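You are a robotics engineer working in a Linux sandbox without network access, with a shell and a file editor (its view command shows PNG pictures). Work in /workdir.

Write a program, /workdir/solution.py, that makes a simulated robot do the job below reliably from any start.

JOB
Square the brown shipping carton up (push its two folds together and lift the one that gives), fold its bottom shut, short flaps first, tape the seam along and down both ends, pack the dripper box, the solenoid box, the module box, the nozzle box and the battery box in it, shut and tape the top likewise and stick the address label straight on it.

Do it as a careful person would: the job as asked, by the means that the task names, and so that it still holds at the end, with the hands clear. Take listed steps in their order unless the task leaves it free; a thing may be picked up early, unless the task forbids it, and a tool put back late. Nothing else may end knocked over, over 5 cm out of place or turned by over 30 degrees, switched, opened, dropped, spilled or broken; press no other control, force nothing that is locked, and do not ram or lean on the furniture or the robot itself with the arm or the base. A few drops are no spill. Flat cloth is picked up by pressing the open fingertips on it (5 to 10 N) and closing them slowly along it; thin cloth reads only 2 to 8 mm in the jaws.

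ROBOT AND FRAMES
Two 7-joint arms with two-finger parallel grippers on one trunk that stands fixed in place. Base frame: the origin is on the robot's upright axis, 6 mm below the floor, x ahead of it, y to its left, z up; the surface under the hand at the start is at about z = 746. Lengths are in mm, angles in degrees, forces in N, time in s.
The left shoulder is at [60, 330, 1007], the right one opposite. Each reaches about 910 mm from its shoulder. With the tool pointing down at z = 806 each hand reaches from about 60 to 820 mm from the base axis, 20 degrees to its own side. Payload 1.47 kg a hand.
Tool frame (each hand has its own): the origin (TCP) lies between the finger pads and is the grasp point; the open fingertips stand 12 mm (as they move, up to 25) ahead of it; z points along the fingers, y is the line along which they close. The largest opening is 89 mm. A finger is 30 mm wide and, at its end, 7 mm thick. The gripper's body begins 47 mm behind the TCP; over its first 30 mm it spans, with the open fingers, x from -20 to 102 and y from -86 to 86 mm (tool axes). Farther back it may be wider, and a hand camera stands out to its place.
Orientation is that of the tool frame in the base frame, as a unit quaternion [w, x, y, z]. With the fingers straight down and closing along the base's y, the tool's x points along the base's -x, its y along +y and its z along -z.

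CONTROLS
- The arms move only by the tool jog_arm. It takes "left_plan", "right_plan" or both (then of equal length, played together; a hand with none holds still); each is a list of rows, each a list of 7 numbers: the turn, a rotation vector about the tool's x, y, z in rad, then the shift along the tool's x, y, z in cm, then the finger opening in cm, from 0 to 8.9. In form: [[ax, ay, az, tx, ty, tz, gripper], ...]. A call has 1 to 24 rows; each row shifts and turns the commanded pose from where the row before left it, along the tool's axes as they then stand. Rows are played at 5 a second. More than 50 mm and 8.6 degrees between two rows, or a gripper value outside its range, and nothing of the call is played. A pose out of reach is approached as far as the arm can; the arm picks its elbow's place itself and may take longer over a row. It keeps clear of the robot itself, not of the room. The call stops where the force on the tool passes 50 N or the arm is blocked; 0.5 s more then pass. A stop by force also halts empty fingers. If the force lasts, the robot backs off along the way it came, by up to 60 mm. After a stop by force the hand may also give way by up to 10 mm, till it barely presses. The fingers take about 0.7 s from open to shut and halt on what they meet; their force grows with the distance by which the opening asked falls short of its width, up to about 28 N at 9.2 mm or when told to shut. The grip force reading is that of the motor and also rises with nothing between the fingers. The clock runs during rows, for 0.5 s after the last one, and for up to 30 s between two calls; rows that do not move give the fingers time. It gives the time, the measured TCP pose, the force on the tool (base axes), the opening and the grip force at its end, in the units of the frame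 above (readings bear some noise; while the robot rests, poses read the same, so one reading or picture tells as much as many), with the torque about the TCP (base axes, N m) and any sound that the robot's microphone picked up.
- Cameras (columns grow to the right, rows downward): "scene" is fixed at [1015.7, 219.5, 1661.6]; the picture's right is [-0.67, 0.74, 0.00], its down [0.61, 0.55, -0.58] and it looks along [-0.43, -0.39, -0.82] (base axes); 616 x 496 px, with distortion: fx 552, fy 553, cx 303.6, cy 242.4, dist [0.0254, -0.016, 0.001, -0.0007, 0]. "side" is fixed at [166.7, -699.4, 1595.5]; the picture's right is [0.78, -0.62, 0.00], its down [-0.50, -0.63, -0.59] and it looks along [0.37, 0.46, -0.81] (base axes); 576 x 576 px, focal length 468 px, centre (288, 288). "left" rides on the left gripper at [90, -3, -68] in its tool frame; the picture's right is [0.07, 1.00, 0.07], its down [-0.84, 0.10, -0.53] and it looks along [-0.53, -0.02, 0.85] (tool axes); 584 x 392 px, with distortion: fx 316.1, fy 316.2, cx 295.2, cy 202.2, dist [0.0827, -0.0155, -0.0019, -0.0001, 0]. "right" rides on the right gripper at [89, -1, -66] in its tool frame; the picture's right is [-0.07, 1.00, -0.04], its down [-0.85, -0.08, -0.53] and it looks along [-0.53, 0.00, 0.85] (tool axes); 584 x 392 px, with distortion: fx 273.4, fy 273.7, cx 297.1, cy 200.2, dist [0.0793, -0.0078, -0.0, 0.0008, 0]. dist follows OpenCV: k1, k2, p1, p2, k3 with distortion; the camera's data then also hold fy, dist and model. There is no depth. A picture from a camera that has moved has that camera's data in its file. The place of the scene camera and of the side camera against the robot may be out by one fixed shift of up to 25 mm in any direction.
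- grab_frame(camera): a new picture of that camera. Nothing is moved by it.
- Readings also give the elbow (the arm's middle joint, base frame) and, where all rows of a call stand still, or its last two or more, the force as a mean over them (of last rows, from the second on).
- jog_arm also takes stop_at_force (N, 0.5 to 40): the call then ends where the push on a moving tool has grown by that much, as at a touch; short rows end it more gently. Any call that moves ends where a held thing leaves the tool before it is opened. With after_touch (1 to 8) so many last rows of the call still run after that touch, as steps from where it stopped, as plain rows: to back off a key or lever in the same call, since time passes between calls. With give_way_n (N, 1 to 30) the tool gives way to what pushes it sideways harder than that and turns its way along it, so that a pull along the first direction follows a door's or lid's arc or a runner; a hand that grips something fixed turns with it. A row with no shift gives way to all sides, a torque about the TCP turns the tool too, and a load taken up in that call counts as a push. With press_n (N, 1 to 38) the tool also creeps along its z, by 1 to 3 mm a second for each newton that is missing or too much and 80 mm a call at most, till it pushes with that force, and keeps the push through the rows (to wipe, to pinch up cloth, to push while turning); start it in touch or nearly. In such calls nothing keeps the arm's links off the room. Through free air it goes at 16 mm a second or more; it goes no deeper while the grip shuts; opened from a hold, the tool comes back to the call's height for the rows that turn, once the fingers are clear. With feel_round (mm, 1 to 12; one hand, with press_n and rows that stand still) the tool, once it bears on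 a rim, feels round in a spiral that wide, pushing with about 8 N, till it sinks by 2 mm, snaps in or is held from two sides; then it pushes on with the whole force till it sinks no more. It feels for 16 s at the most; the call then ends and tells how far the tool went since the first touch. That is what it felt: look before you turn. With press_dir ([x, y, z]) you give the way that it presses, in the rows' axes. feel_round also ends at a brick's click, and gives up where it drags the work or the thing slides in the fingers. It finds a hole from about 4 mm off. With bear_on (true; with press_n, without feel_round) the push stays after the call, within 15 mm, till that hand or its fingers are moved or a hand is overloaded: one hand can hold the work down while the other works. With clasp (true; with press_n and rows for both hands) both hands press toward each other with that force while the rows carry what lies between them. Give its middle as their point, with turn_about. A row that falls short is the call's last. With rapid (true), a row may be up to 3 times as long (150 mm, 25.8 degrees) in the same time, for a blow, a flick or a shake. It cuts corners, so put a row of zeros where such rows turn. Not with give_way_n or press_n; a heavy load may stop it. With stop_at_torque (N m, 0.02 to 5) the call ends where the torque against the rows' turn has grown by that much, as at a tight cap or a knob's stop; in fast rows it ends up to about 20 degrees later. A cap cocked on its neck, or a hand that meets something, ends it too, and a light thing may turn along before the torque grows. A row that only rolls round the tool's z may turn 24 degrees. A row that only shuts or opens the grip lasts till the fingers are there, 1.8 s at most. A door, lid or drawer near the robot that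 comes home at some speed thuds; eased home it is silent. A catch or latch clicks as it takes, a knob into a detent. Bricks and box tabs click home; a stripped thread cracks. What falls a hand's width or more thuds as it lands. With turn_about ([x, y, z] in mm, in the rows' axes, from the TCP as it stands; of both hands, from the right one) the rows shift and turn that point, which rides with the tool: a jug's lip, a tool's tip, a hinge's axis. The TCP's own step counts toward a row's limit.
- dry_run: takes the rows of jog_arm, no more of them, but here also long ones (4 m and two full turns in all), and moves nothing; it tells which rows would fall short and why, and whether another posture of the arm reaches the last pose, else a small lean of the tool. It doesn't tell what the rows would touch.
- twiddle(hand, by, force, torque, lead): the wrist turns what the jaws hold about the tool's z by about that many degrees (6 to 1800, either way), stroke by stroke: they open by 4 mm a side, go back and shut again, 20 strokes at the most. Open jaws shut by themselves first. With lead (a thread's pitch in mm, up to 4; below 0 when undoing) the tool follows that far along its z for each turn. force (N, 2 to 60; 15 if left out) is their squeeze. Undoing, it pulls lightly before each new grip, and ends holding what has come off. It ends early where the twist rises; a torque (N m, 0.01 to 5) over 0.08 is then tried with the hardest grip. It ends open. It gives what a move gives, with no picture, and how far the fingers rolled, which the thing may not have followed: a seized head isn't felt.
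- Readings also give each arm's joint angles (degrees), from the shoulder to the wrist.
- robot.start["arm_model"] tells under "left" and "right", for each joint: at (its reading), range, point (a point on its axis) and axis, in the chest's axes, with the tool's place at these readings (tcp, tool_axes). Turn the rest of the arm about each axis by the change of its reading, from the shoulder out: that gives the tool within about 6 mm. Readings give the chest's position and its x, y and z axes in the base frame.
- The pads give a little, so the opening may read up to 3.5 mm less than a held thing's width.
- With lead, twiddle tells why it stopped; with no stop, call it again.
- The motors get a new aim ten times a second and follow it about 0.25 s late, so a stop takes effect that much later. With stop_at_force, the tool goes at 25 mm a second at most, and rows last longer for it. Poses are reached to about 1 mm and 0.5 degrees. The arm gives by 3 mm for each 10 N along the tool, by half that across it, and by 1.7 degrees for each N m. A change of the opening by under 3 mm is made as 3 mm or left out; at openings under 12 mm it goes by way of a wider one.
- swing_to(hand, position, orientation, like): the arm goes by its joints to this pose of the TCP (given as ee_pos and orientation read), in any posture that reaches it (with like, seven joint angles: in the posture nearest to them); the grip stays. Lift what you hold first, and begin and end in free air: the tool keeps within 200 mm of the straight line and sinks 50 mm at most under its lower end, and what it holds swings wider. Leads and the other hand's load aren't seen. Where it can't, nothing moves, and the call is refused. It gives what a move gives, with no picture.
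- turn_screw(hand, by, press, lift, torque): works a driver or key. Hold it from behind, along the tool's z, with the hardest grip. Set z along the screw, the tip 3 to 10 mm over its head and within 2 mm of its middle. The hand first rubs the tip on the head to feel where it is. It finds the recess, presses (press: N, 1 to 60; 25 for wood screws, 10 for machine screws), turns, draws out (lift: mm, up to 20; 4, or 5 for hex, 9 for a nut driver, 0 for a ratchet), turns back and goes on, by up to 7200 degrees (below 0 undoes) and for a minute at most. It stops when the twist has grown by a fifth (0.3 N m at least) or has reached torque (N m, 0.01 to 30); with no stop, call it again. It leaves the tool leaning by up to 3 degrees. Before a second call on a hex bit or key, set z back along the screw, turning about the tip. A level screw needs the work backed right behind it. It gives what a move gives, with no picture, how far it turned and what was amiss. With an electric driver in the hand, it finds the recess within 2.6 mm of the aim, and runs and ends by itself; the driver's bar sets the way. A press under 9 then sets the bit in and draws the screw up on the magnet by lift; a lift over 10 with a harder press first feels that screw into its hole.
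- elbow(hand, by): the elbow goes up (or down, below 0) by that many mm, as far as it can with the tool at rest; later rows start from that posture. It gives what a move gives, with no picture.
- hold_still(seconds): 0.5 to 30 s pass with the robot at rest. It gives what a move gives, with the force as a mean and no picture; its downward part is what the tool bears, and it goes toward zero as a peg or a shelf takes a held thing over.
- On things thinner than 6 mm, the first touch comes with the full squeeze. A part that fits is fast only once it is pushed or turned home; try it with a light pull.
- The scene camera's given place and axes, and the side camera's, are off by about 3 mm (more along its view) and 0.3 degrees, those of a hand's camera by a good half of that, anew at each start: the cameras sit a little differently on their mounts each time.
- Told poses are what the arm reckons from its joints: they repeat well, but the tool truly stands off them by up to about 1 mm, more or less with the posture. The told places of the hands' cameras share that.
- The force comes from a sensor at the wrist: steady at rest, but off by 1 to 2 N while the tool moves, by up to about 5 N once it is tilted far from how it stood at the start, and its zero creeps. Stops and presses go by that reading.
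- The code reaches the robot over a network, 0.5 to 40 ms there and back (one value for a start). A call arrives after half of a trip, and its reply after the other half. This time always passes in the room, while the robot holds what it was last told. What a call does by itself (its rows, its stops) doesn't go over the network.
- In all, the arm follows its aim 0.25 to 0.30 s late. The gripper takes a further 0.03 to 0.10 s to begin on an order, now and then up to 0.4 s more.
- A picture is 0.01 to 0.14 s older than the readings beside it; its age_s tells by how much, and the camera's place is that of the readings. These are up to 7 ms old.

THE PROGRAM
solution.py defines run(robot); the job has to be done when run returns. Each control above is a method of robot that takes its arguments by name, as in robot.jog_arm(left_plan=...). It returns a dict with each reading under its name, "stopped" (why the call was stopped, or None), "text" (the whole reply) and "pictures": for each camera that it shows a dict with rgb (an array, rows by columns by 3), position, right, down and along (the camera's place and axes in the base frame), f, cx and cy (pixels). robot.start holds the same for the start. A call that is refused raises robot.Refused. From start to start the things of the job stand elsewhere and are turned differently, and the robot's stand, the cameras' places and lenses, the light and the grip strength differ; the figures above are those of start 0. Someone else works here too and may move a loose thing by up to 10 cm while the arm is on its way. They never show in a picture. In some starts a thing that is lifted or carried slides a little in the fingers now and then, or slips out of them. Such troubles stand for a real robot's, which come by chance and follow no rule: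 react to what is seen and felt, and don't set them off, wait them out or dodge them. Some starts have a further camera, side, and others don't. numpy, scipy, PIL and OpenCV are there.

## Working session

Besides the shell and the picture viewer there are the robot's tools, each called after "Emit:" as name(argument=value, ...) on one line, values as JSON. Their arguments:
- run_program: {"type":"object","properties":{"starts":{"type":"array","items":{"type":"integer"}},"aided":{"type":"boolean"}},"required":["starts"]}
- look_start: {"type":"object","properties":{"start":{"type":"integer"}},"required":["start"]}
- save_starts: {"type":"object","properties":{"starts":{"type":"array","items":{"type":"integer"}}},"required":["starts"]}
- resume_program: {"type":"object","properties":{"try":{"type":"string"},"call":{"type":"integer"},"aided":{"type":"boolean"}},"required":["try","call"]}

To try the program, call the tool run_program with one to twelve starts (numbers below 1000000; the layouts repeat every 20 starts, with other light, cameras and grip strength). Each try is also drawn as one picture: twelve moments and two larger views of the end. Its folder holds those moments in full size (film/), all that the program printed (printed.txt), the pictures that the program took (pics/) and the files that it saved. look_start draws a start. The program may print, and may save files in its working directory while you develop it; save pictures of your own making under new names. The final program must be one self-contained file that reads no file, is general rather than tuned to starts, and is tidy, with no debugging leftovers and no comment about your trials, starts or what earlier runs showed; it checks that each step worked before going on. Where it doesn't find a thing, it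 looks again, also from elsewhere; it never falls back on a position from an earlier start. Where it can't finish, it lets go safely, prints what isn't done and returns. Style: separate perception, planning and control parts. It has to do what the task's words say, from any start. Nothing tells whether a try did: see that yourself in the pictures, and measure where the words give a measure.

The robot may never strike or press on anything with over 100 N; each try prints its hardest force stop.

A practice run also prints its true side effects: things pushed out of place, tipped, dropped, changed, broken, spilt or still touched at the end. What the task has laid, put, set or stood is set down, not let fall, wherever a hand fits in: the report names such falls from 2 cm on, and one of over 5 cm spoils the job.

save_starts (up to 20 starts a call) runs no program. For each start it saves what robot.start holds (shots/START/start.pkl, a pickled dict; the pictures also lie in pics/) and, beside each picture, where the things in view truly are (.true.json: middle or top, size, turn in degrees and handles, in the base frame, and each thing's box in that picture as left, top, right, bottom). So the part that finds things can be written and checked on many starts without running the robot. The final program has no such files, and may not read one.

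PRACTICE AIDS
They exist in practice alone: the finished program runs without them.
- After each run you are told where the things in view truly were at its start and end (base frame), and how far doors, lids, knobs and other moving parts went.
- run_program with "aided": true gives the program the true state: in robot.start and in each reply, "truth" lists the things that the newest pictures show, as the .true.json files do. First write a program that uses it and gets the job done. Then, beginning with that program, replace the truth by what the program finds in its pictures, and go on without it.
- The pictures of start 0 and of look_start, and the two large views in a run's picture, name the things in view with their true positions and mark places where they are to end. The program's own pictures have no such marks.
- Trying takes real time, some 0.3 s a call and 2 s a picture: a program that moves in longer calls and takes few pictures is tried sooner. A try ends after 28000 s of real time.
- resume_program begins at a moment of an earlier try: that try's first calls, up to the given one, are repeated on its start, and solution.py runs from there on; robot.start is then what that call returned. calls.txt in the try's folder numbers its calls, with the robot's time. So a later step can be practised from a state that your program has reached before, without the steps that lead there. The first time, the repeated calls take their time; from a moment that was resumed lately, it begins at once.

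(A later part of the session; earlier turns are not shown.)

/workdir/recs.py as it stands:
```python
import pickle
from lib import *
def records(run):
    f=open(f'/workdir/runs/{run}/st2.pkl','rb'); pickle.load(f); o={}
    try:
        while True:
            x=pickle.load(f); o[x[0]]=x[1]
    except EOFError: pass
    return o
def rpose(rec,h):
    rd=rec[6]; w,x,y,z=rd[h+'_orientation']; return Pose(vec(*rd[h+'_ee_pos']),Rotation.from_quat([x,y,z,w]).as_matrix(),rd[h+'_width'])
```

View /workdir/v/a.png

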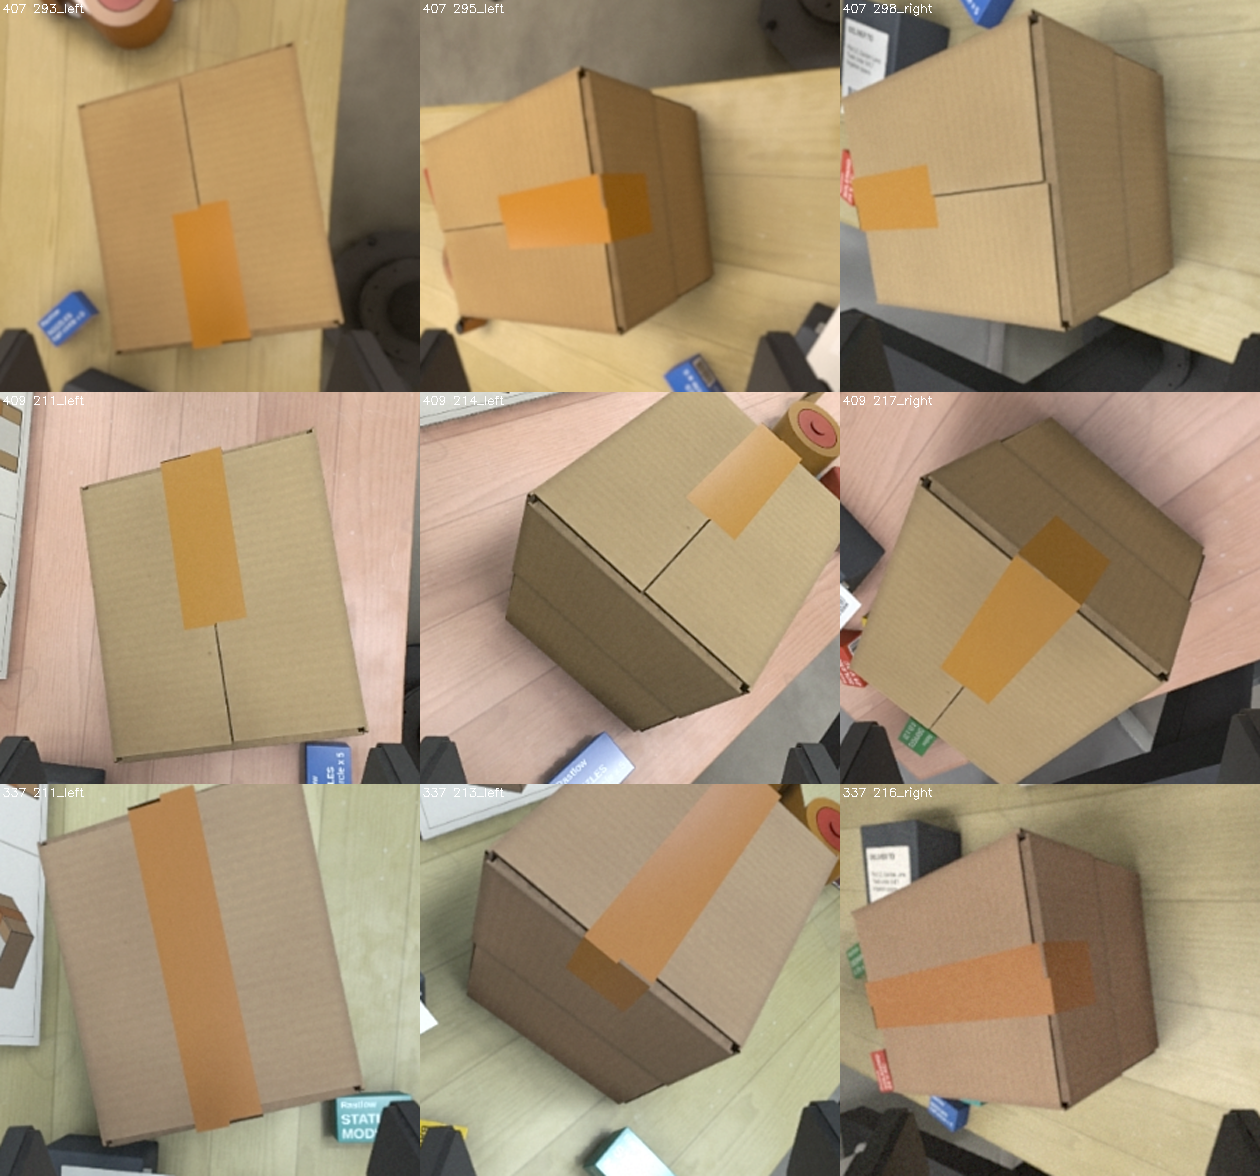

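```bash
cd /workdir && grep -n "^class \|^def \|    def " parts/60_job.py; head -c 1500 runs/087_start407/calls.txt
```

```text
6:class Job:
9:    def __init__(self, hands):
16:    def steps(self):
24:    def clear_hands(self, hands=(LEFT, RIGHT)):
28:    def insist(self, action, mend=None, hands=(LEFT, RIGHT), tries=3):
40:    def set_down(self, hand, pose, touch=3, early=30):
48:    def put_on_bench(self, hand, pose, touch=3):
53:    def put_back(self, hand):
58:    def let_go(self):
65:    def press_along(self, paths, force, travel, step):
73:    def tare(self, *hands):
76:    def check_clasp(self, carton):
80:    def check_there(self, name, thing, seen):
88:    def put_aside(self, name):
92:    def make_room_for(self, plan, wanted):
103:    def drag(self, flat):
113:    def open_up(self):
137:    def square(self):
140:    def tip(self, goal, turn):
155:    def tip_from(self, state, goal, turn, check=None):
159:        def action():
164:        def mend():
170:    def stand_up(self):
174:    def look_in(self):
178:    def turn_over(self):
185:    def lead_flaps(self, paths):
195:    def fold_short(self, crease_angle, crease_time):
203:    def fold_long(self):
228:    def find_rim(self):
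233:    def fold(self, crease_angle, crease_time):
238:    def lead_gun(self, spots, away):
245:    def lay_gun_anew(self, gun):
262:    def right_gun(self, gun):
271:    def approach_gun(self):
284:    def grip_gun(self, grasp, gun=None):
295:    def take_gun(self):
303:    def present_gun(self):
317:    def return_gun(self):
326:    def tidy_gun(self):
336:    def roll_along(self, path, push=-Z, force=8.5):
343:    def lay_tape(self):
369:    def hold_shut_again(self):
373:    def tape(self):
378:    def lift_box(self, name, hand, grasp):
393:    def move_box(self, name, box, holds, near):
398:    def take_box(self, name):
408:    def bring_in(self, name):
424:    def pack(self, name):
434:    def take_label(self):
451:    def press_label(self, way, along, across=0):
455:    def stick_label(self):
1 0.1 s grab_frame
2 0.1 s grab_frame
3 3.7 s jog_arm
4 3.7 s grab_frame
5 5.7 s jog_arm
6 5.7 s grab_frame
7 7.1 s jog_arm
8 7.1 s grab_frame
9 8.9 s jog_arm
10 8.9 s grab_frame
11 20.2 s jog_arm
12 21.4 s jog_arm
13 25.4 s jog_arm
14 26.6 s jog_arm
15 37.8 s jog_arm
16 37.8 s grab_frame
17 40.7 s swing_to
18 42.6 s swing_to
19 44.6 s swing_to
20 45.7 s swing_to
21 47.0 s jog_arm
22 50.9 s jog_arm
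23 52.3 s jog_arm
24 53.0 s jog_arm
25 53.8 s jog_arm
26 54.6 s jog_arm
27 55.3 s jog_arm
28 56.1 s jog_arm
29 56.8 s jog_arm
30 57.6 s jog_arm
31 60.1 s jog_arm
32 61.3 s jog_arm
33 66.2 s jog_arm
34 67.0 s jog_arm
35 70.2 s jog_arm
36 70.2 s grab_frame
37 75.0 s jog_arm
38 75.0 s grab_frame
39 77.6 s jog_arm
40 78.4 s jog_arm
41 78.4 s grab_frame
42 85.2 s jog_arm
43 86.1 s jog_arm
44 88.7 s jog_arm
45 88.7 s grab_frame
46 90.8 s jog_arm
47 91.4 s jog_arm
48 92.4 s jog_arm
49 93.3 s jog_arm
50 94.7 s jog_arm
51 97.7 s jog_arm
52 98.4 s jog_arm
53 99.8 s jog_arm
54 101.9 s jog_arm
55 102.7 s jog_arm
56 104.2 s jog_arm
57 105.0 s jog_arm
58 106.3 s jog_arm
59 107.1 s jog_arm
60 107.1 s grab_frame
61 109.0 s jog_arm
62 109.1 s grab_frame
63 113.2 s jog_arm
64 114.2 s jog_arm
65 117.5 s jog_arm
66 117.5 s grab_frame
67 119.3 s jog_arm
68 121.0 s jog_arm
69 122.0 s jog_arm
70 123.3 s jog_arm
71 124.1 s jog_arm
72 124.8 s jog_arm
73 130.2 s jog_arm
74 131.6 s jog_arm
75 132.7 s jog_arm
76 134.7 s jog_arm
77 135.4 s jog_arm
78 143.7 s swing_to
79 145.5 s swing_to
80 147.3 s swing_to
81 
```

```bash
cd /workdir && sed -n 1,80p parts/60_job.py; echo ...; sed -n 225,480p parts/60_job.py
```

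```text
# ======================================================================================
# THE JOB
# ======================================================================================

class Job:
    """The steps of the job. Each looks first, acts, and checks what came of it."""

    def __init__(self, hands):
        self.hands, self.scene = hands, Scene(hands.planner)
        self.lookout = Lookout(hands, self.scene)
        self.unloaded, self.gun_home = {}, None
        self.upright = set()        # the hands whose flap has not been bent yet
        self.missed_at = []         # the places where a thing was not seen between the fingers

    def steps(self):
        return [("survey the bench", partial(self.insist, self.lookout.survey)), ("square the carton", self.square),
                ("stand the carton up", self.stand_up), ("fold the bottom shut", partial(self.fold, 120, 3)),
                ("tape the bottom", self.tape), ("turn the carton over", self.turn_over),
                *[(f"pack the {name} box", partial(self.pack, name)) for name in BOX_SIZES],
                ("fold the top shut", partial(self.fold, 104, 9)), ("tape the top", self.tape),
                ("stick the label on", self.stick_label)]

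    def clear_hands(self, hands=(LEFT, RIGHT)):
        for hand in hands:
            self.hands.withdraw(hand, self.scene.level + 270)

    def insist(self, action, mend=None, hands=(LEFT, RIGHT), tries=3):
        """Do something; if it fails, take the hands clear, mend what has to be mended, and begin it anew."""
        for _ in range(tries - 1):
            try:
                return action()
            except Failed as trouble:
                print(f"trying again: {trouble}")
                self.clear_hands(hands)
                if mend:
                    mend()
        return action()

    def set_down(self, hand, pose, touch=3, early=30):
        """Lower a held thing to a pose, or till it stands a little `early`, and let go of it."""
        hands = self.hands
        if not hands.move({hand: shifted(pose, -Z * 14)}, step=10, touch=touch) or hands.pose(hand).p[2] > pose.p[2] + early:
            raise Failed(f"the {hands.loads[hand].name} does not come to stand where it should")
        hands.unload(hand)
        hands.grip(hand, pose.g)

    def put_on_bench(self, hand, pose, touch=3):
        self.hands.reach(hand, [from_above(pose)], NEAR_THINGS)
        self.set_down(hand, pose, touch, 90)
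        self.hands.move({hand: from_above(pose)[0]})

    def put_back(self, hand):
        name, source, grasp = self.hands.loads[hand]
        home = self.gun_home if name == "gun" else source
        self.put_on_bench(hand, source.relative_to(grasp).carrier(home.centre, home.R, max(grasp.g + 10, 56)), 7)

    def let_go(self):
        """Put back whatever is still held, and take the hands clear."""
        self.clear_hands()
        for hand in list(self.hands.loads):
            with contextlib.suppress(Failed):
                self.put_back(hand)

    def press_along(self, paths, force, travel, step):
        """Bear down at the start of paths, given by hand, and keep that depth along them."""
        hands = self.hands
        for hand in paths:
            hands.bear(hand, -Z, force, self.unloaded[hand], travel)
        hands.move({hand: [shifted(pose, hands.aim[hand].p - path[0].p) for pose in path[1:]]
                    for hand, path in paths.items()}, step=step)

    def tare(self, *hands):
        self.unloaded.update({hand: self.hands.force(hand) for hand in hands})

    def check_clasp(self, carton):
        if min((self.hands.force(hand) - self.unloaded[hand]) @ carton.R[:, 0] * OUTWARD[hand] for hand in OTHER) < 3.5:
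            raise Failed("the hands have no hold of the carton")

    def check_there(self, name, thing, seen):
...
        self.scene.note_carton(flaps.carton, shut=True)
        self.lookout.carton(RIGHT, "shut", "taped")

    def find_rim(self):
        if self.upright:
            with contextlib.suppress(Failed):
                self.lookout.carton(RIGHT, "open")

    def fold(self, crease_angle, crease_time):
        for action in (partial(self.fold_short, crease_angle, crease_time), self.fold_long):
            self.upright = set(OTHER)
            self.insist(action, self.find_rim)

    def lead_gun(self, spots, away):
        hands, paths = self.hands, list(fingertip_paths(spots, unit(away)))
        path = paths[hands.approach(RIGHT, paths, ("gun",))][1:]
        self.tare(RIGHT)
        hands.move({RIGHT: shifted(path[0], Z * 5)}, step=10)
        self.press_along({RIGHT: path}, 6, 18, 6)

    def lay_gun_anew(self, gun):
        hands, hoists = self.hands, list(gun_hoists(gun))
        paths = [path + gun_landings(self.gun_home, side)[-1] for side, path in hoists] + [path for _, path in hoists]
        side, (_, grasp, *lift) = hoists[hands.approach(RIGHT, paths, ("gun", "bench")) % len(hoists)]
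        self.grip_gun(grasp)
        hands.grip(RIGHT, hands.width(RIGHT) - 4.5)
        hands.load(RIGHT, "gun", gun_balls(gun_hanging(side)))
        hands.move({RIGHT: lift}, step=14)
        landings = gun_landings(self.gun_home, side) + gun_landings(gun, -side * np.sign(gun.R[2, 2]))
        _, *descent, rest = landings[hands.approach(RIGHT, landings, ("bench",))]
        hands.move({RIGHT: descent}, step=7)
        hands.move({RIGHT: rest}, step=10, touch=11)
        hands.unload(RIGHT)
        self.scene.obstacles["gun"] = self.gun_home
        hands.grip(RIGHT, grasp.g)
        hands.shift(RIGHT, Z * 100, step=20)

    def right_gun(self, gun):
        away = at_height(gun.centre - self.hands.planner.arms[RIGHT].shoulder, 0)
        if abs(gun.R[2, 2]) < 0.5:
            self.lead_gun(gun_tipping(gun, self.lookout.hub_side(gun)), away)
        elif norm(away) > 650:
            self.lead_gun([(gun.at(20, 5, 0) + Z * 28 - unit(away) * nearer, Z) for nearer in (0, norm(away) - 585)], away)
        else:
            self.lay_gun_anew(gun)

    def approach_gun(self):
        """Bring the hand over the gun; returns the gun and the grasp. If a fall has left it lying badly, that is mended first."""
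        for _ in range(4):
            gun = self.lookout.gun()
            if gun.R[2, 2] < -0.5:
                grasps = gun_grasps(gun)
                with contextlib.suppress(NoWay):
                    return gun, grasps[self.hands.approach(RIGHT, [from_above(pose) for pose in grasps], ("gun", "bench"))]
            if not self.gun_home:
                break
            self.right_gun(gun)
        raise Failed("the tape gun does not lie so that it can be taken")

    def grip_gun(self, grasp, gun=None):
        """Go down to a grasp and close on the handle; if the gun is given, look first whether it is still there."""
        hands = self.hands
        if hands.move({RIGHT: grasp}, step=10, touch=8):
            raise Failed("the fingers have come down on the tape gun")
        if gun:
            self.check_there("tape gun", gun, norm(gun_offset(hands.look(RIGHT), gun)) < 14)
        if not 12 < hands.grip(RIGHT, 0) < 32:
            hands.grip(RIGHT, grasp.g)
            raise Failed("the fingers have missed the tape gun")

    def take_gun(self):
        hands, (gun, grasp) = self.hands, self.approach_gun()
        self.grip_gun(grasp, gun)
        hands.load(RIGHT, "gun", gun_balls(gun_as_held()))
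        self.gun_home = self.gun_home or gun
        hands.shift(RIGHT, Z * 12, step=3)
        hands.shift(RIGHT, Z * 100, step=25)

    def present_gun(self):
        """Bring the gun to the start of its run, and return that run for the gun as it sits in the fingers."""
        hands, carton, held = self.hands, self.scene.carton, gun_as_held()
        if RIGHT not in hands.loads:
            self.take_gun()
        hands.approach(RIGHT, [TapeRun(carton, held).path()], (*NEAR_CARTON, LEFT), hands.bulk(LEFT, [Flaps(carton).on_corner(0)]))
        _, gun, grasp = hands.loads[RIGHT]
        held, play = gun.relative_to(grasp), GUN_REST - math.degrees(math.acos(-grasp.R[2, 2]))
        along, _, droop = gun_offset(hands.look(RIGHT), held.carried_by(hands.pose(RIGHT)))
        if abs(along) > 14 or droop > play + 8:
            self.put_back(RIGHT)
            raise Failed("the tape gun has slid in the fingers")
        return TapeRun(carton, drooped(held, along, 0, (droop + play) / 2))

    def return_gun(self):
        if RIGHT in self.hands.loads:
            self.put_back(RIGHT)
        gun = self.lookout.gun()
        if self.gun_home and (norm(gun.centre - self.gun_home.centre) > 30 or angle_between(gun.R, self.gun_home.R) > 18):
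            self.take_gun()
            raise Failed("the tape gun is not back in its place")
        self.gun_home = None

    def tidy_gun(self):
        """Put the gun back. If it is out of the hand but cannot be brought to its place, the job can still go on."""
        try:
            self.insist(self.return_gun, tries=4)
        except Failed as trouble:
            if RIGHT in self.hands.loads:
                raise
            print(f"not done: put the tape gun back ({trouble})")
            self.clear_hands()

    def roll_along(self, path, push=-Z, force=8.5):
        """Lead the gun's roller along the board. The tape takes only under a firm push, so that is mended before each stretch."""
        hands = self.hands
        for before, pose in zip(path, path[1:]):
            hands.bear(RIGHT, push, force, self.unloaded[RIGHT], 12)
            hands.move({RIGHT: shifted(pose, hands.aim[RIGHT].p - before.p)}, step=7)

    def lay_tape(self):
        hands, flaps = self.hands, Flaps(self.scene.carton)
        way = self.insist(self.present_gun, hands=[RIGHT], tries=4)
        hands.bear(LEFT, -Z, 20, self.unloaded[LEFT], 16)

        hands.move({RIGHT: way.lead_in()}, step=25)
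        self.tare(RIGHT)
        hands.bear(RIGHT, way.ahead, 6.5, self.unloaded[RIGHT], 32)
        self.roll_along(way.climb(), way.ahead, 6.5)
        hands.move({RIGHT: way.onto_lid(way.place(hands.aim[RIGHT])[0])}, step=6)
        self.roll_along(way.first_half())

        hands.move({LEFT: flaps.to_corner()}, step=18)
        hands.bear(LEFT, -Z, 20, self.unloaded[LEFT], 26)
        self.roll_along(way.second_half())
        hands.move({RIGHT: way.round_edge(way.place(hands.aim[RIGHT])[1])}, step=7)
        self.tare(RIGHT)
        hands.bear(RIGHT, -way.ahead, 7, self.unloaded[RIGHT], 32)
        self.roll_along(way.descent(), -way.ahead, 7.5)
        hands.move({RIGHT: way.cut()}, step=20)
        hands.move({LEFT: flaps.on_corner(90)})

        self.tidy_gun()
        if not self.lookout.tape_holds():
            raise Failed("the tape does not lie along the seam and down both ends")

    def hold_shut_again(self):
        self.tidy_gun()
        self.insist(self.fold_long)

    def tape(self):
        self.insist(self.lay_tape, self.hold_shut_again)

    # ---- packing ----

    def lift_box(self, name, hand, grasp):
        hands, box = self.hands, self.scene.obstacles[name]
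        hands.reach(hand, [from_above(grasp)], NEAR_THINGS)
        hands.move({hand: shifted(grasp, Z * 50)})
        if hands.move({hand: grasp}, step=10, touch=6):
            raise Failed(f"the fingers have come down on something at the {name} box")
        self.check_there(f"{name} box", box, box_lies_at(hands.look(hand), name, box, self.scene.things(name)))
        held = box.relative_to(grasp)
        if not hands.grip_gently(hand, 2 * np.abs(held.R[1]) @ held.half):
            hands.grip(hand, grasp.g)
            raise Failed(f"the fingers have missed the {name} box")
        hands.load(hand, name, np.array([[*held.at(side * held.half[0] / 2, 0, 0), 34] for side in (-1, 1)]))
        hands.shift(hand, Z * 10, step=5)
        hands.shift(hand, Z * 100, step=30)

    def move_box(self, name, box, holds, near):
        hand, grasp, pose = self.scene.relay(name, box, holds, near)
        self.lift_box(name, hand, grasp)
        self.put_on_bench(hand, pose)

    def take_box(self, name):
        """Lift a box with a grip that suits packing; one that lies awkwardly is first moved to a better place."""
        scene = self.scene
        box = self.lookout.box(name)
        holds = scene.packing_holds(box)
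        if first_good(scene.packing_grips(name, box, holds), 10)[0] < 3:
            self.move_box(name, box, holds, scene.carton.at(-250, -40, 0))
            box = self.lookout.box(name)
        self.lift_box(name, *chosen(scene.packing_grips(name, box, holds), f"way to take the {name} box", 10))

    def bring_in(self, name):
        """Set a box into the carton, unless it has slipped into it."""
        hands, scene = self.hands, self.scene
        if hands.loads:
            scene.spare += 2.5
            with contextlib.suppress(Failed):
                self.lookout.packed(next(iter(hands.loads)), scene.packed)
        elif not scene.in_carton(scene.obstacles[name]):
            self.take_box(name)
        for hand, (_, box, grasp) in list(hands.loads.items()):
            overhead, pose = chosen([scene.setting(hand, box.relative_to(grasp))], f"room for the {name} box in the carton")
            hands.reach(hand, [[overhead, pose]], NEAR_CARTON)
            self.set_down(hand, pose)
            hands.shift(hand, Z * 42, step=10)
            hands.move({hand: overhead})

    def pack(self, name):
        hands, scene = self.hands, self.scene
        scene.spare = 0
        self.insist(partial(self.bring_in, name), tries=5)
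        del scene.obstacles[name]
        nearest = min(OTHER, key=lambda hand: norm(hands.pose(hand).p - scene.carton.centre))
        self.insist(partial(self.lookout.packed, nearest, [name]))

    # ---- labelling ----

    def take_label(self):
        hands, label = self.hands, self.lookout.label()
        back = -label.R[:, 0]
        paths = ranked(self.scene.label_paths(self.scene.carton))
        _, before, grasp = paths[hands.reach(LEFT, paths, NEAR_LABEL)]
        hands.move({LEFT: before})
        if hands.move({LEFT: grasp}, step=10, touch=6):
            hands.move({LEFT: before})
            raise Failed("the fingers have met the label feeder")
        hands.grip(LEFT, 0)
        hands.load(LEFT, "label", np.array([(x, 0, z, 32) for x in (-25, 25) for z in (45, 95)]))
        hands.shift(LEFT, (back + Z) * 30, step=4)
        hands.shift(LEFT, back * 20 + Z * 90, step=15)
        if share([hands.look(LEFT)], "white", Block(label.at(10, 0, 0), label.R, vec(30, 40, 0)).points(8)) > 0.4:
            hands.unload(LEFT)
            raise Failed("the label has stayed on the feeder")

    def press_label(self, way, along, across=0):
        self.hands.move({RIGHT: [shifted(self.hands.aim[RIGHT], Z * 12), way.pressing(along, across, 12), way.pressing(along, across)]}, step=15)
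        self.hands.bear(RIGHT, -Z, 9, self.unloaded[RIGHT], 12)

    def stick_label(self):
        hands, scene = self.hands, self.scene
        self.insist(self.take_label, hands=[LEFT])
        flip = np.sign(hands.loads[LEFT].grasp.R[2, 1])
        ways = [Labelling(scene.carton, side, flip) for side in (-1, 1)]
        way = ways[hands.reach(LEFT, [way.path() for way in ways], NEAR_CARTON)]
        hands.approach(RIGHT, [[way.pressing(120, 0, 70), way.pressing(38), way.pressing(-38)]],
                       (*NEAR_CARTON, LEFT), hands.bulk(LEFT, way.laying()))
        self.tare(RIGHT)
        hands.move({LEFT: way.laying()}, step=8)
        self.press_label(way, 38)
        self.press_label(way, 10)
        hands.unload(LEFT)
        hands.move({LEFT: way.leaving()}, step=8)
        for along, across in ((-38, 0), (-38, 30), (0, 30), (38, 30), (38, -30), (0, -30), (-38, -30)):
            self.press_label(way, along, across)
        hands.shift(RIGHT, Z * 90)
        if not label_lies_at(self.lookout.picture(RIGHT, way.place.centre, 280), way.place):
            raise Failed("the label does not lie straight on the carton")
```

```bash
cd /workdir && grep -n "^class Taping" -A125 parts/*.py | cut -d- -f3- ; sed -n 227,292p runs/087_start407/calls.txt | awk '{printf "%s:%s%s ",$1,$2,($4=="jog_arm"?"":$4)}'; echo; echo; sed -n 345,412p runs/087_start407/calls.txt | awk '{printf "%s:%s%s ",$1,$2,($4=="jog_arm"?"":$4)}'; cat b
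```

```text
227:397.1 228:398.7 229:400.2 230:401.0 231:402.5 232:405.1 233:405.8 234:406.7 235:407.5 236:408.2 237:409.0 238:409.8 239:410.5 240:411.4 241:412.2 242:413.2 243:416.7 244:419.8 245:421.0 246:424.9 247:428.6 248:429.4 249:434.3 250:435.8 251:437.0 252:439.2 253:439.9 254:439.9grab_frame 255:442.4 256:442.5grab_frame 257:447.4 258:447.4grab_frame 259:449.0 260:449.8 261:449.8grab_frame 262:450.6 263:451.3 264:452.9 265:452.9grab_frame 266:455.0swing_to 267:456.6swing_to 268:458.3swing_to 269:459.9swing_to 270:461.2 271:464.2 272:465.7 273:467.2 274:469.8 275:472.0 276:472.7 277:473.5 278:474.2 279:475.0 280:476.4 281:478.0 282:482.4 283:483.1 284:483.9 285:489.2 286:490.0 287:490.7 288:491.5 289:492.6 290:495.0 291:495.8 292:495.8grab_frame 

345:566.0 346:566.7 347:567.5 348:568.2 349:569.0 350:569.8 351:570.5 352:571.3 353:572.0 354:573.0 355:573.7 356:574.7 357:578.1 358:581.3 359:582.6 360:586.5 361:590.9 362:591.6 363:597.0 364:598.9 365:600.0 366:602.2 367:603.0 368:603.0grab_frame 369:606.1 370:606.1grab_frame 371:609.4 372:609.4grab_frame 373:611.0 374:611.0grab_frame 375:614.7swing_to 376:616.4swing_to 377:618.1swing_to 378:619.8swing_to 379:620.6 380:625.0 381:628.8 382:631.4 383:635.9 384:637.7 385:638.6 386:639.5 387:640.5 388:641.8 389:643.5swing_to 390:645.4swing_to 391:647.3swing_to 392:648.6swing_to 393:649.7swing_to 394:650.8swing_to 395:651.9swing_to 396:653.0swing_to 397:654.1swing_to 398:657.9 399:659.6 400:665.0 401:666.8 402:667.8 403:668.7 404:669.9 405:672.1 406:674.0 407:674.1grab_frame 408:677.0 409:677.0grab_frame 410:679.0 411:679.0grab_frame 412:681.3swing_to #!/bin/bash
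# [UNTIL=word] ./b "devfile ..." [try call]...   (several pairs: the one that matches robot.start is taken)
D=$1; shift; L=""; while [ $# -gt 1 ]; do L="$L('$1', $2), "; shift 2; done
( cat parts/*.py; echo "RESUMES = [$L]; RESUME = ('', 0); UNTIL = '$UNTIL'"; cat parts_dev/dev.py parts_dev/main.py; for f in $D; do cat parts_dev/$f.py; done ) > solution.py; python3 -m py_compile solution.py
```

```bash
cd /workdir && cat parts_dev/main.py; cat tforce.py; UNTIL=turn ./b ""; grep -n "^class TapeRun" -A95 parts/40_moves.py | cut -d- -f2-
```

```text
def start_job(b):
    j = Job(b); j.done = []
    if b.jobstate: j.__dict__.update(b.jobstate[0]); j.scene.__dict__.update(b.jobstate[1])
    b.job = j; return j
def main(b):
    j = start_job(b)
    for name, step in j.steps():
        if name in j.done: continue
        try: step()
        except Failed:
            print('EXC', ' > '.join(f'{f.name}:{f.lineno}' for f in traceback.extract_tb(sys.exc_info()[2])[1:]), repr(sys.exc_info()[1])[:300], f'#{b.n}')
            if not MOCK: j.let_go()
            return
        j.done.append(name); print(f"== #{b.n} cpu{time.process_time():.0f} {name}" if MOCK else f"#{b.n} {name.replace(' the', '').replace('pack ', '')[:4]};", end='\n' if MOCK else ' ')
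        if UNTIL and UNTIL in name: return
    j.clear_hands()
_chosen = chosen
def chosen(rated, wanted, enough=14):
    t = time.process_time(); m, c = first_good(rated, enough); bl = [x for x in ([c] if isinstance(c, Block) else c or []) if isinstance(x, Block)]
    if m < 9 or bl and (MOCK or m < 14) or 'hold' in wanted: print('  chose', wanted[:14], round(m), bl and (bl[-1].centre[:2].round().tolist(), round(bl[-1].yaw)) or '')
    return _chosen([(m, c)], wanted)
_fc, _f1, _q = find_carton, fit_carton, []
def fit_carton(*a):
    r = _f1(*a); _q.append(r[0]); return r
def find_carton(view, states, guess):
    _q.clear(); state = states[0]; r = _fc(view, states, guess); d = r and ((r[0].centre - guess.centre) @ guess.R)[:2]
    if not r or max(_q[:len(states)]) < .70 or norm(d) > (20 if state == 'tube' else 10) or abs(r[1]) > (8 if state == 'tube' else 3): print('  fit', state, np.round(_q, 2).tolist(), d, r and np.array([r[0].yaw - guess.yaw, r[1]]))
    return r
_fg = gun_offset
def gun_offset(view, gun):
    r = _fg(view, gun)
    if norm(r) > 8: print('  gun', r)
    return r
_un = Hands.unload; _ld = Hands.load
def _inhand(s, hand, name):
    t = s.T.get({'gun': 'red tape gun', 'label': 'address label'}.get(name, name + ' box'))
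    return t and name in BOX_SIZES and [(vec(*t['centre']) - s.pose(hand).p) @ s.pose(hand).R]
def _load(s, hand, name, balls): _ld(s, hand, name, balls); s.S['in'] = _inhand(s, hand, name)
def _unload(s, hand):
    a, c = s.S.get('in'), _inhand(s, hand, s.loads[hand].name)
    if a and c and norm(a[0] - c[0]) > 3 and not MOCK: print(f'  #{s.n} slid', c[0] - a[0])
    _un(s, hand)
Hands.load, Hands.unload = _load, _unload
import builtins
_said = {}
def print(*a, **k):
    key = re.sub(r'[^a-zA-Z]', '', ' '.join(map(str, a))); _said[key] = _said.get(key, 0) + 1
    if MOCK or _said[key] <= 2 or k: builtins.print(*a, **k)
from st import *
from st import _dec
from recs import *
import subprocess
for d in sorted(x.split('/')[-1] for g in sys.argv[1:] for x in glob.glob('runs/'+g)):
    R=records(d); L=subprocess.run(['./tr',d.replace('start',''),'0','999'],capture_output=True,text=True).stdout.splitlines(); seq=[]
    for l in L:
        w=l.split(); n=int(w[0][1:])
        if re.search(r'(lay_tape|roll_on|roll_along)\.',l) and '| r' in l: seq.append((n,'bear' in l,l))
        elif seq and 'put_' in l:
            h,c=state(d,seq[0][0]); C=c.carton; f0=h.force(RIGHT); _,gun,grasp=h.loads[RIGHT]; way=TapeRun(C,gun.relative_to(grasp)); o=[]
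            for i,(n,b,l) in enumerate(seq[1:-2],1):
                if b and seq[i+1][1]: continue
                rec=R[n]; f=vec(*rec[6]['right_wrist_force'])-f0; a,u=way.place(rpose(rec,RIGHT))
                o.append(('>' if b else f' {a:.0f},')+f"{u:.0f}:{f[2] if -20<u and abs(a)<118 else abs(f@way.ahead):.1f}")
            print(d[:3],d[9:],seq[0][0],f'lean{math.degrees(math.acos(-grasp.R[2,2])):.0f}',''.join(o)); seq=[]
294:class TapeRun:
    """The way of the gun's roller: up the right wall, along the seam and down the left wall.

    A place on it is the distance to the left of the carton's middle, the height over the lid,
    and the slope of the handle.
    """

    WALL, START, FINISH, STEEP, SHALLOW = END + 14, -45.0, -42.0, 85, 42

    def __init__(self, carton, held):
        self.carton, self.held = carton, held
        self.ahead = -carton.R[:, 0]

    def pose(self, along, up, slope):
        x = -self.ahead * cosd(slope) - Z * sind(slope)
        y = self.ahead * sind(slope) - Z * cosd(slope)
        R = np.column_stack([x, y, np.cross(x, y)])
        return self.held.carrier(self.carton.at(-along, 0, LID + up) - R @ GUN_ROLLER, R)

    def place(self, pose):
        offset = self.held.carried_by(pose).at(*GUN_ROLLER) - self.carton.at(0, 0, LID)
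        return offset @ self.ahead, offset[2]

    def lead_in(self):
        return [self.pose(-self.WALL - gap, up, self.STEEP) for gap, up in ((55, 40), (30, self.START), (7, self.START))]

    def climb(self):
        return [self.pose(-self.WALL, up, self.STEEP) for up in np.linspace(self.START, -6, 4)]

    def onto_lid(self, wall):
        return [self.pose(along, up, self.STEEP) for along, up in ((wall, 4), (wall + 1, 11), (wall + 8, 12), (-96, 10), (-85, 7))]

    def first_half(self):
        return [self.pose(along, 7, self.STEEP) for along in np.linspace(-85, 10, 5)]

    def second_half(self):
        return [self.pose(*place) for place in np.linspace((10, 7, self.STEEP), (100, 7, self.SHALLOW), 8)]

    def round_edge(self, top):
        places = ((111, top), (120, top + 4), (129, top + 1), (137, top - 8), (137, -18))
        return [self.pose(along, up, self.SHALLOW) for along, up in places]

    def descent(self):
        return [self.pose(self.WALL, up, self.SHALLOW) for up in np.linspace(-18, self.FINISH, 3)]

    def cut(self):
        """Raising the handle while going back over the carton draws the blade through the tape."""
        return [self.pose(*place) for place in ((150, self.FINISH, self.SHALLOW), (150, -20, self.SHALLOW), (165, 30, self.SHALLOW),
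                                                (150, 70, self.STEEP), (-60, 80, self.STEEP))]

    def path(self):
        return (self.lead_in() + self.climb() + self.onto_lid(-self.WALL) + self.first_half() + self.second_half()
                + self.round_edge(4) + self.descent() + self.cut())


class Packing:
    """Where the next box goes. At best three go into corners, one where room is left, and the last onto a low one.

    Between the raised flaps the upright hand fits only near the middle. So it reaches a corner rolled
    to one side, and sets the box down on a long edge, from which it settles flat.
    """

    FLOOR = 6 - LID
    CHOICE, MAKESHIFT = 20, 9       # how well a spot suits at the most

    def __init__(self, carton, packed, spare):
        self.carton, self.boxes, self.room = carton, list(packed.values()), END - 10 - spare

    def local(self, points):
        return (points - self.carton.centre) @ self.carton.R

    def floor_spots(self, half):
        """Places for the foot of a box, each with how well it suits at the most."""
        taken, corner = [np.sign(self.local(box.centre)[0]) for box in self.boxes], self.room - 3 - half[0]
        for end, across, along, side in itertools.product((-1, 1), (8, 18, 28, 40, 53), (corner, 40, 15), (1, -1)):
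            in_corner = along == corner and across >= (28 if end in taken else 53)
            choice = len(taken) == 3 or len(taken) < 3 and in_corner
            yield vec(end * along, side * across, self.FLOOR), self.CHOICE if choice else self.MAKESHIFT - (53 - across) / 20, None

    def top_spots(self, half):
        """Likewise, places on the packed boxes that leave room for the flaps, each with the box under it."""
        for box, (x, y) in itertools.product(self.boxes, ((0, 0), (-14, 0), (14, 0), (0, -7), (0, 7))):
            spot = self.local(box.at(x, y, box.half[2]))
            headroom = SHORT_HINGE - spot[2] - 2 * half[2]
            yield spot, min(0.7 * (headroom - 4), self.CHOICE if len(self.boxes) > 3 else self.MAKESHIFT - 3), box

    def setting(self, held, spot, turn):
        """The pose that brings a held box as near to a spot as the hand fits, and the box as it then comes to lie."""
        roll = rot(X, np.interp(spot[1], (-53, -33, 33, 53), (-26, -18, 18, 26)))
        from_edge = held.half * (0, np.sign(spot[1]), 1)
        centre = spot - from_edge * Y + roll @ from_edge
        pose = held.carrier(self.carton.at(*centre), self.carton.R @ roll @ rot(Z, turn), 2 * held.half[1] + 7)
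        hand = self.local(pose.p + hand_points(round(pose.g)) @ pose.R.T)
        along = hand[hand[:, 2] < STANDING + 6, 0]
        back = self.carton.R[:, 0] * np.clip(0, -self.room - along.min(), self.room - along.max())
        return shifted(pose, back), Block(self.carton.at(*spot) + Z * held.half + back, self.carton.R, held.half)
```

Emit:
run_program(starts=[407,409], aided=true)

```text
start 407: the program ran to its end; ended at 389 s after 223 calls; force stops 0; side effects: none; picture: runs/088_start407/film.png
truly, at the start (base frame, mm): brown shipping carton middle [466.0, -143.0, 745.0], turned -72.0 degrees; dripper box middle [451.0, 141.0, 764.0], turned 158.0 degrees; brown shipping carton inside top [428.0, -155.0, 837.0], turned -72.0 degrees; solenoid box middle [470.0, 227.0, 766.0], turned -23.0 degrees; module box middle [502.0, 29.0, 761.0], turned 80.0 degrees; nozzle box middle [688.0, -47.0, 759.0], turned -139.0 degrees; battery box middle [618.0, 331.0, 755.0], turned -124.0 degrees; address label middle [601.0, 105.0, 818.0], turned -109.0 degrees; label feeder middle [626.0, 97.0, 781.0], turned -109.0 degrees; brown shipping carton left bottom flap middle [376.0, -150.0, 752.0], turned to 0.0 degrees (shut 90.0, open 0.0); brown shipping carton front bottom flap middle [379.0, -171.0, 745.0], turned to 0.0 degrees (shut 90.0, open 0.0); brown shipping carton left wall middle [460.0, -124.0, 752.0], turned to 2.0 degrees (shut 90.0, open 0.0); brown shipping carton back bottom flap middle [433.0, -342.0, 755.0], turned to 0.0 degrees (shut 90.0, open 0.0); brown shipping carton left top flap middle [543.0, -98.0, 752.0], turned to 0.0 degrees (shut 90.0, open 0.0); brown shipping carton back wall middle [520.0, -315.0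, 755.0], turned to 178.0 degrees (shut 90.0, open 0.0); brown shipping carton right bottom flap middle [443.0, -360.0, 748.0], turned to -0.0 degrees (shut 90.0, open 0.0)
truly, at the end (base frame, mm): brown shipping carton middle [572.0, -153.0, 791.0], turned -80.0 degrees; dripper box middle [451.0, 141.0, 764.0], turned 158.0 degrees; brown shipping carton inside top [482.0, -169.0, 751.0], turned -80.0 degrees; solenoid box middle [470.0, 227.0, 766.0], turned -23.0 degrees; module box middle [502.0, 29.0, 761.0], turned 80.0 degrees; nozzle box middle [688.0, -47.0, 759.0], turned -139.0 degrees; battery box middle [618.0, 331.0, 755.0], turned -124.0 degrees; address label middle [601.0, 105.0, 818.0], turned -109.0 degrees; brown shipping carton left top flap middle [462.0, -58.0, 878.0], turned to 0.3 degrees (shut 90.0, open 0.0); brown shipping carton back top flap middle [392.0, -182.0, 882.0], turned to 1.2 degrees (shut 90.0, open 0.0); brown shipping carton front top flap middle [571.0, -153.0, 882.0], turned to 1.2 degrees (shut 90.0, open 0.0); brown shipping carton right top flap middle [500.0, -278.0, 878.0], turned to 0.0 degrees (shut 90.0, open 0.0); brown shipping carton left wall middle [462.0, -57.0, 791.0], turned to 90.8 degrees (shut 90.0, open 0.0); brown shipping carton back wall middle [391.0, -182.0, 791.0], turned to 89.2 degrees (shut 90.0, open 0.0); brown shipping carton right wall middle [500.0, -278.0, 791.0], turned to 90.8 degrees (shut 90.0, open 0.0); red tape gun middle [559.0, -491.0, 772.0], turned 20.0 degrees
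truly, parts that move: brown shipping carton left bottom flap turns from 90 (shut) to 0 (open) degrees: 0 at the start, 0 to 114.4 on the way, 89.9 at the end; brown shipping carton front bottom flap turns from 90 (shut) to 0 (open) degrees: 0 at the start, 0 to 90.3 on the way, 90.2 at the end; brown shipping carton left wall turns from 90 (shut) to 0 (open) degrees: 2 at the start, 2 to 135 on the way, 90.8 at the end; brown shipping carton back bottom flap turns from 90 (shut) to 0 (open) degrees: 0 at the start, -0.5 to 90.3 on the way, 90.2 at the end; brown shipping carton left top flap turns from 90 (shut) to 0 (open) degrees: 0 at the start, 0 to 0.3 on the way, 0.3 at the end; brown shipping carton back wall turns from 90 (shut) to 0 (open) degrees: 178 at the start, 45 to 178 on the way, 89.2 at the end; brown shipping carton right bottom flap turns from 90 (shut) to 0 (open) degrees: -0 at the start, -0 to 118.1 on the way, 89.9 at the end; brown shipping carton front top flap turns from 90 (shut) to 0 (open) degrees: 0 at the start, 0 to 1.5 on the way, 1.2 at the end
#14 surv;   fit tube [0.52, 0.8] [ -9.8 -48.7] [-15.5  -4. ]
#50 squa; #66 stan;   fit shut [0.7, 0.5, 0.7, 0.5] [-1.1  4.3] [ 1.1 -0.1]
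#107 fold; #171 {'heard': 'snap'}
#188 tape; #198 {'stopped': 'stopped in row 4 (left hand): the held thing left the tool; the commanded pose is now the measured one'}
#223 turn; #223 end, real 475s cpu 35s

start 409: the program ran to its end; ended at 708 s after 444 calls; force stops 0; side effects: none; picture: runs/088_start409/film.png
truly, at the start (base frame, mm): brown shipping carton middle [452.0, -217.0, 739.0], turned -102.0 degrees; dripper box middle [412.0, 201.0, 759.0], turned 101.0 degrees; brown shipping carton inside top [413.0, -209.0, 831.0], turned -102.0 degrees; solenoid box middle [573.0, 178.0, 761.0], turned -36.0 degrees; module box middle [389.0, 84.0, 755.0], turned -73.0 degrees; nozzle box middle [364.0, -49.0, 753.0], turned -88.0 degrees; battery box middle [557.0, 83.0, 749.0], turned 38.0 degrees; address label middle [654.0, 23.0, 813.0], turned -94.0 degrees; brown shipping carton left wall middle [456.0, -197.0, 746.0], turned to 2.0 degrees (shut 90.0, open 0.0); brown shipping carton left bottom flap middle [370.0, -179.0, 746.0], turned to 0.0 degrees (shut 90.0, open 0.0); brown shipping carton front bottom flap middle [362.0, -198.0, 739.0], turned to 0.0 degrees (shut 90.0, open 0.0); brown shipping carton back wall middle [414.0, -393.0, 750.0], turned to 178.0 degrees (shut 90.0, open 0.0); brown shipping carton left top flap middle [541.0, -216.0, 746.0], turned to 0.0 degrees (shut 90.0, open 0.0); brown shipping carton back bottom flap middle [325.0, -374.0, 750.0], turned to 0.0 degrees (shut 90.0, open 0.0); brown shipping carton front top flap middle [541.0, -236.0, 739.0], turned to 0.0 degrees (shut 90.0, open 0.0); brown shipping carton right wall middle [410.0, -413.0, 742.0], turned to 2.0 degrees (shut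 90.0, open 0.0)
truly, at the end (base frame, mm): brown shipping carton middle [528.0, -242.0, 785.0], turned -80.0 degrees; dripper box middle [412.0, 201.0, 759.0], turned 101.0 degrees; brown shipping carton inside top [437.0, -258.0, 745.0], turned -80.0 degrees; solenoid box middle [573.0, 178.0, 761.0], turned -36.0 degrees; module box middle [389.0, 84.0, 755.0], turned -73.0 degrees; nozzle box middle [366.0, -44.0, 753.0], turned -91.0 degrees; battery box middle [557.0, 83.0, 749.0], turned 38.0 degrees; address label middle [654.0, 23.0, 813.0], turned -94.0 degrees; brown shipping carton left top flap middle [418.0, -148.0, 872.0], turned to 1.4 degrees (shut 90.0, open 0.0); brown shipping carton right top flap middle [456.0, -367.0, 872.0], turned to 0.1 degrees (shut 90.0, open 0.0); brown shipping carton back top flap middle [347.0, -272.0, 876.0], turned to 1.1 degrees (shut 90.0, open 0.0); brown shipping carton front top flap middle [528.0, -242.0, 876.0], turned to -0.6 degrees (shut 90.0, open 0.0); brown shipping carton left wall middle [418.0, -147.0, 785.0], turned to 90.3 degrees (shut 90.0, open 0.0); brown shipping carton right wall middle [456.0, -367.0, 785.0], turned to 90.3 degrees (shut 90.0, open 0.0); brown shipping carton back wall middle [347.0, -272.0, 785.0], turned to 89.7 degrees (shut 90.0, open 0.0); brown shipping carton left bottom flap middle [425.0, -192.0, 743.0], turned to 89.9 degrees (shut 90.0, open 0.0)
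truly, parts that move: brown shipping carton left wall turns from 90 (shut) to 0 (open) degrees: 2 at the start, 2 to 135 on the way, 90.3 at the end; brown shipping carton left bottom flap turns from 90 (shut) to 0 (open) degrees: 0 at the start, 0 to 114.1 on the way, 89.9 at the end; brown shipping carton front bottom flap turns from 90 (shut) to 0 (open) degrees: 0 at the start, 0 to 90.3 on the way, 90.2 at the end; brown shipping carton back wall turns from 90 (shut) to 0 (open) degrees: 178 at the start, 45 to 178 on the way, 89.7 at the end; brown shipping carton left top flap turns from 90 (shut) to 0 (open) degrees: 0 at the start, 0 to 1.5 on the way, 1.4 at the end; brown shipping carton back bottom flap turns from 90 (shut) to 0 (open) degrees: 0 at the start, -0.9 to 90.3 on the way, 90.2 at the end; brown shipping carton front top flap turns from 90 (shut) to 0 (open) degrees: 0 at the start, -0.7 to 1.2 on the way, -0.6 at the end; brown shipping carton right wall turns from 90 (shut) to 0 (open) degrees: 2 at the start, 2 to 135 on the way, 90.3 at the end
#20 surv; #43 squa; #59 stan; #102 fold; #119 NOWAY right present_gun insist 1 now [   5.   -3.  -40.  140.  141.    2. -145.] 75.0
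trying again: the right arm finds no clear way
#120 NOWAY right present_gun insist 1 now [  32.  -27.  -54.  129.  128.  -30. -139.] 51.0
trying again: the right arm finds no clear way
#226 {'heard': 'snap'}
#236 {'stopped': 'stopped in row 5 (right hand): the held thing left the tool; the commanded pose is now the measured one'}
trying again: the gun has slipped out of the fingers
trying again: the tape gun does not lie so that it can be taken
trying again: the tape gun does not lie so that it can be taken
not done: put the tape gun back (the right hand finds nothing firm to press on)
#405 tape;   chose room to turn t 14 ([435.0, -255.0], -80)
#444 turn; #444 end, real 774s cpu 60s
```

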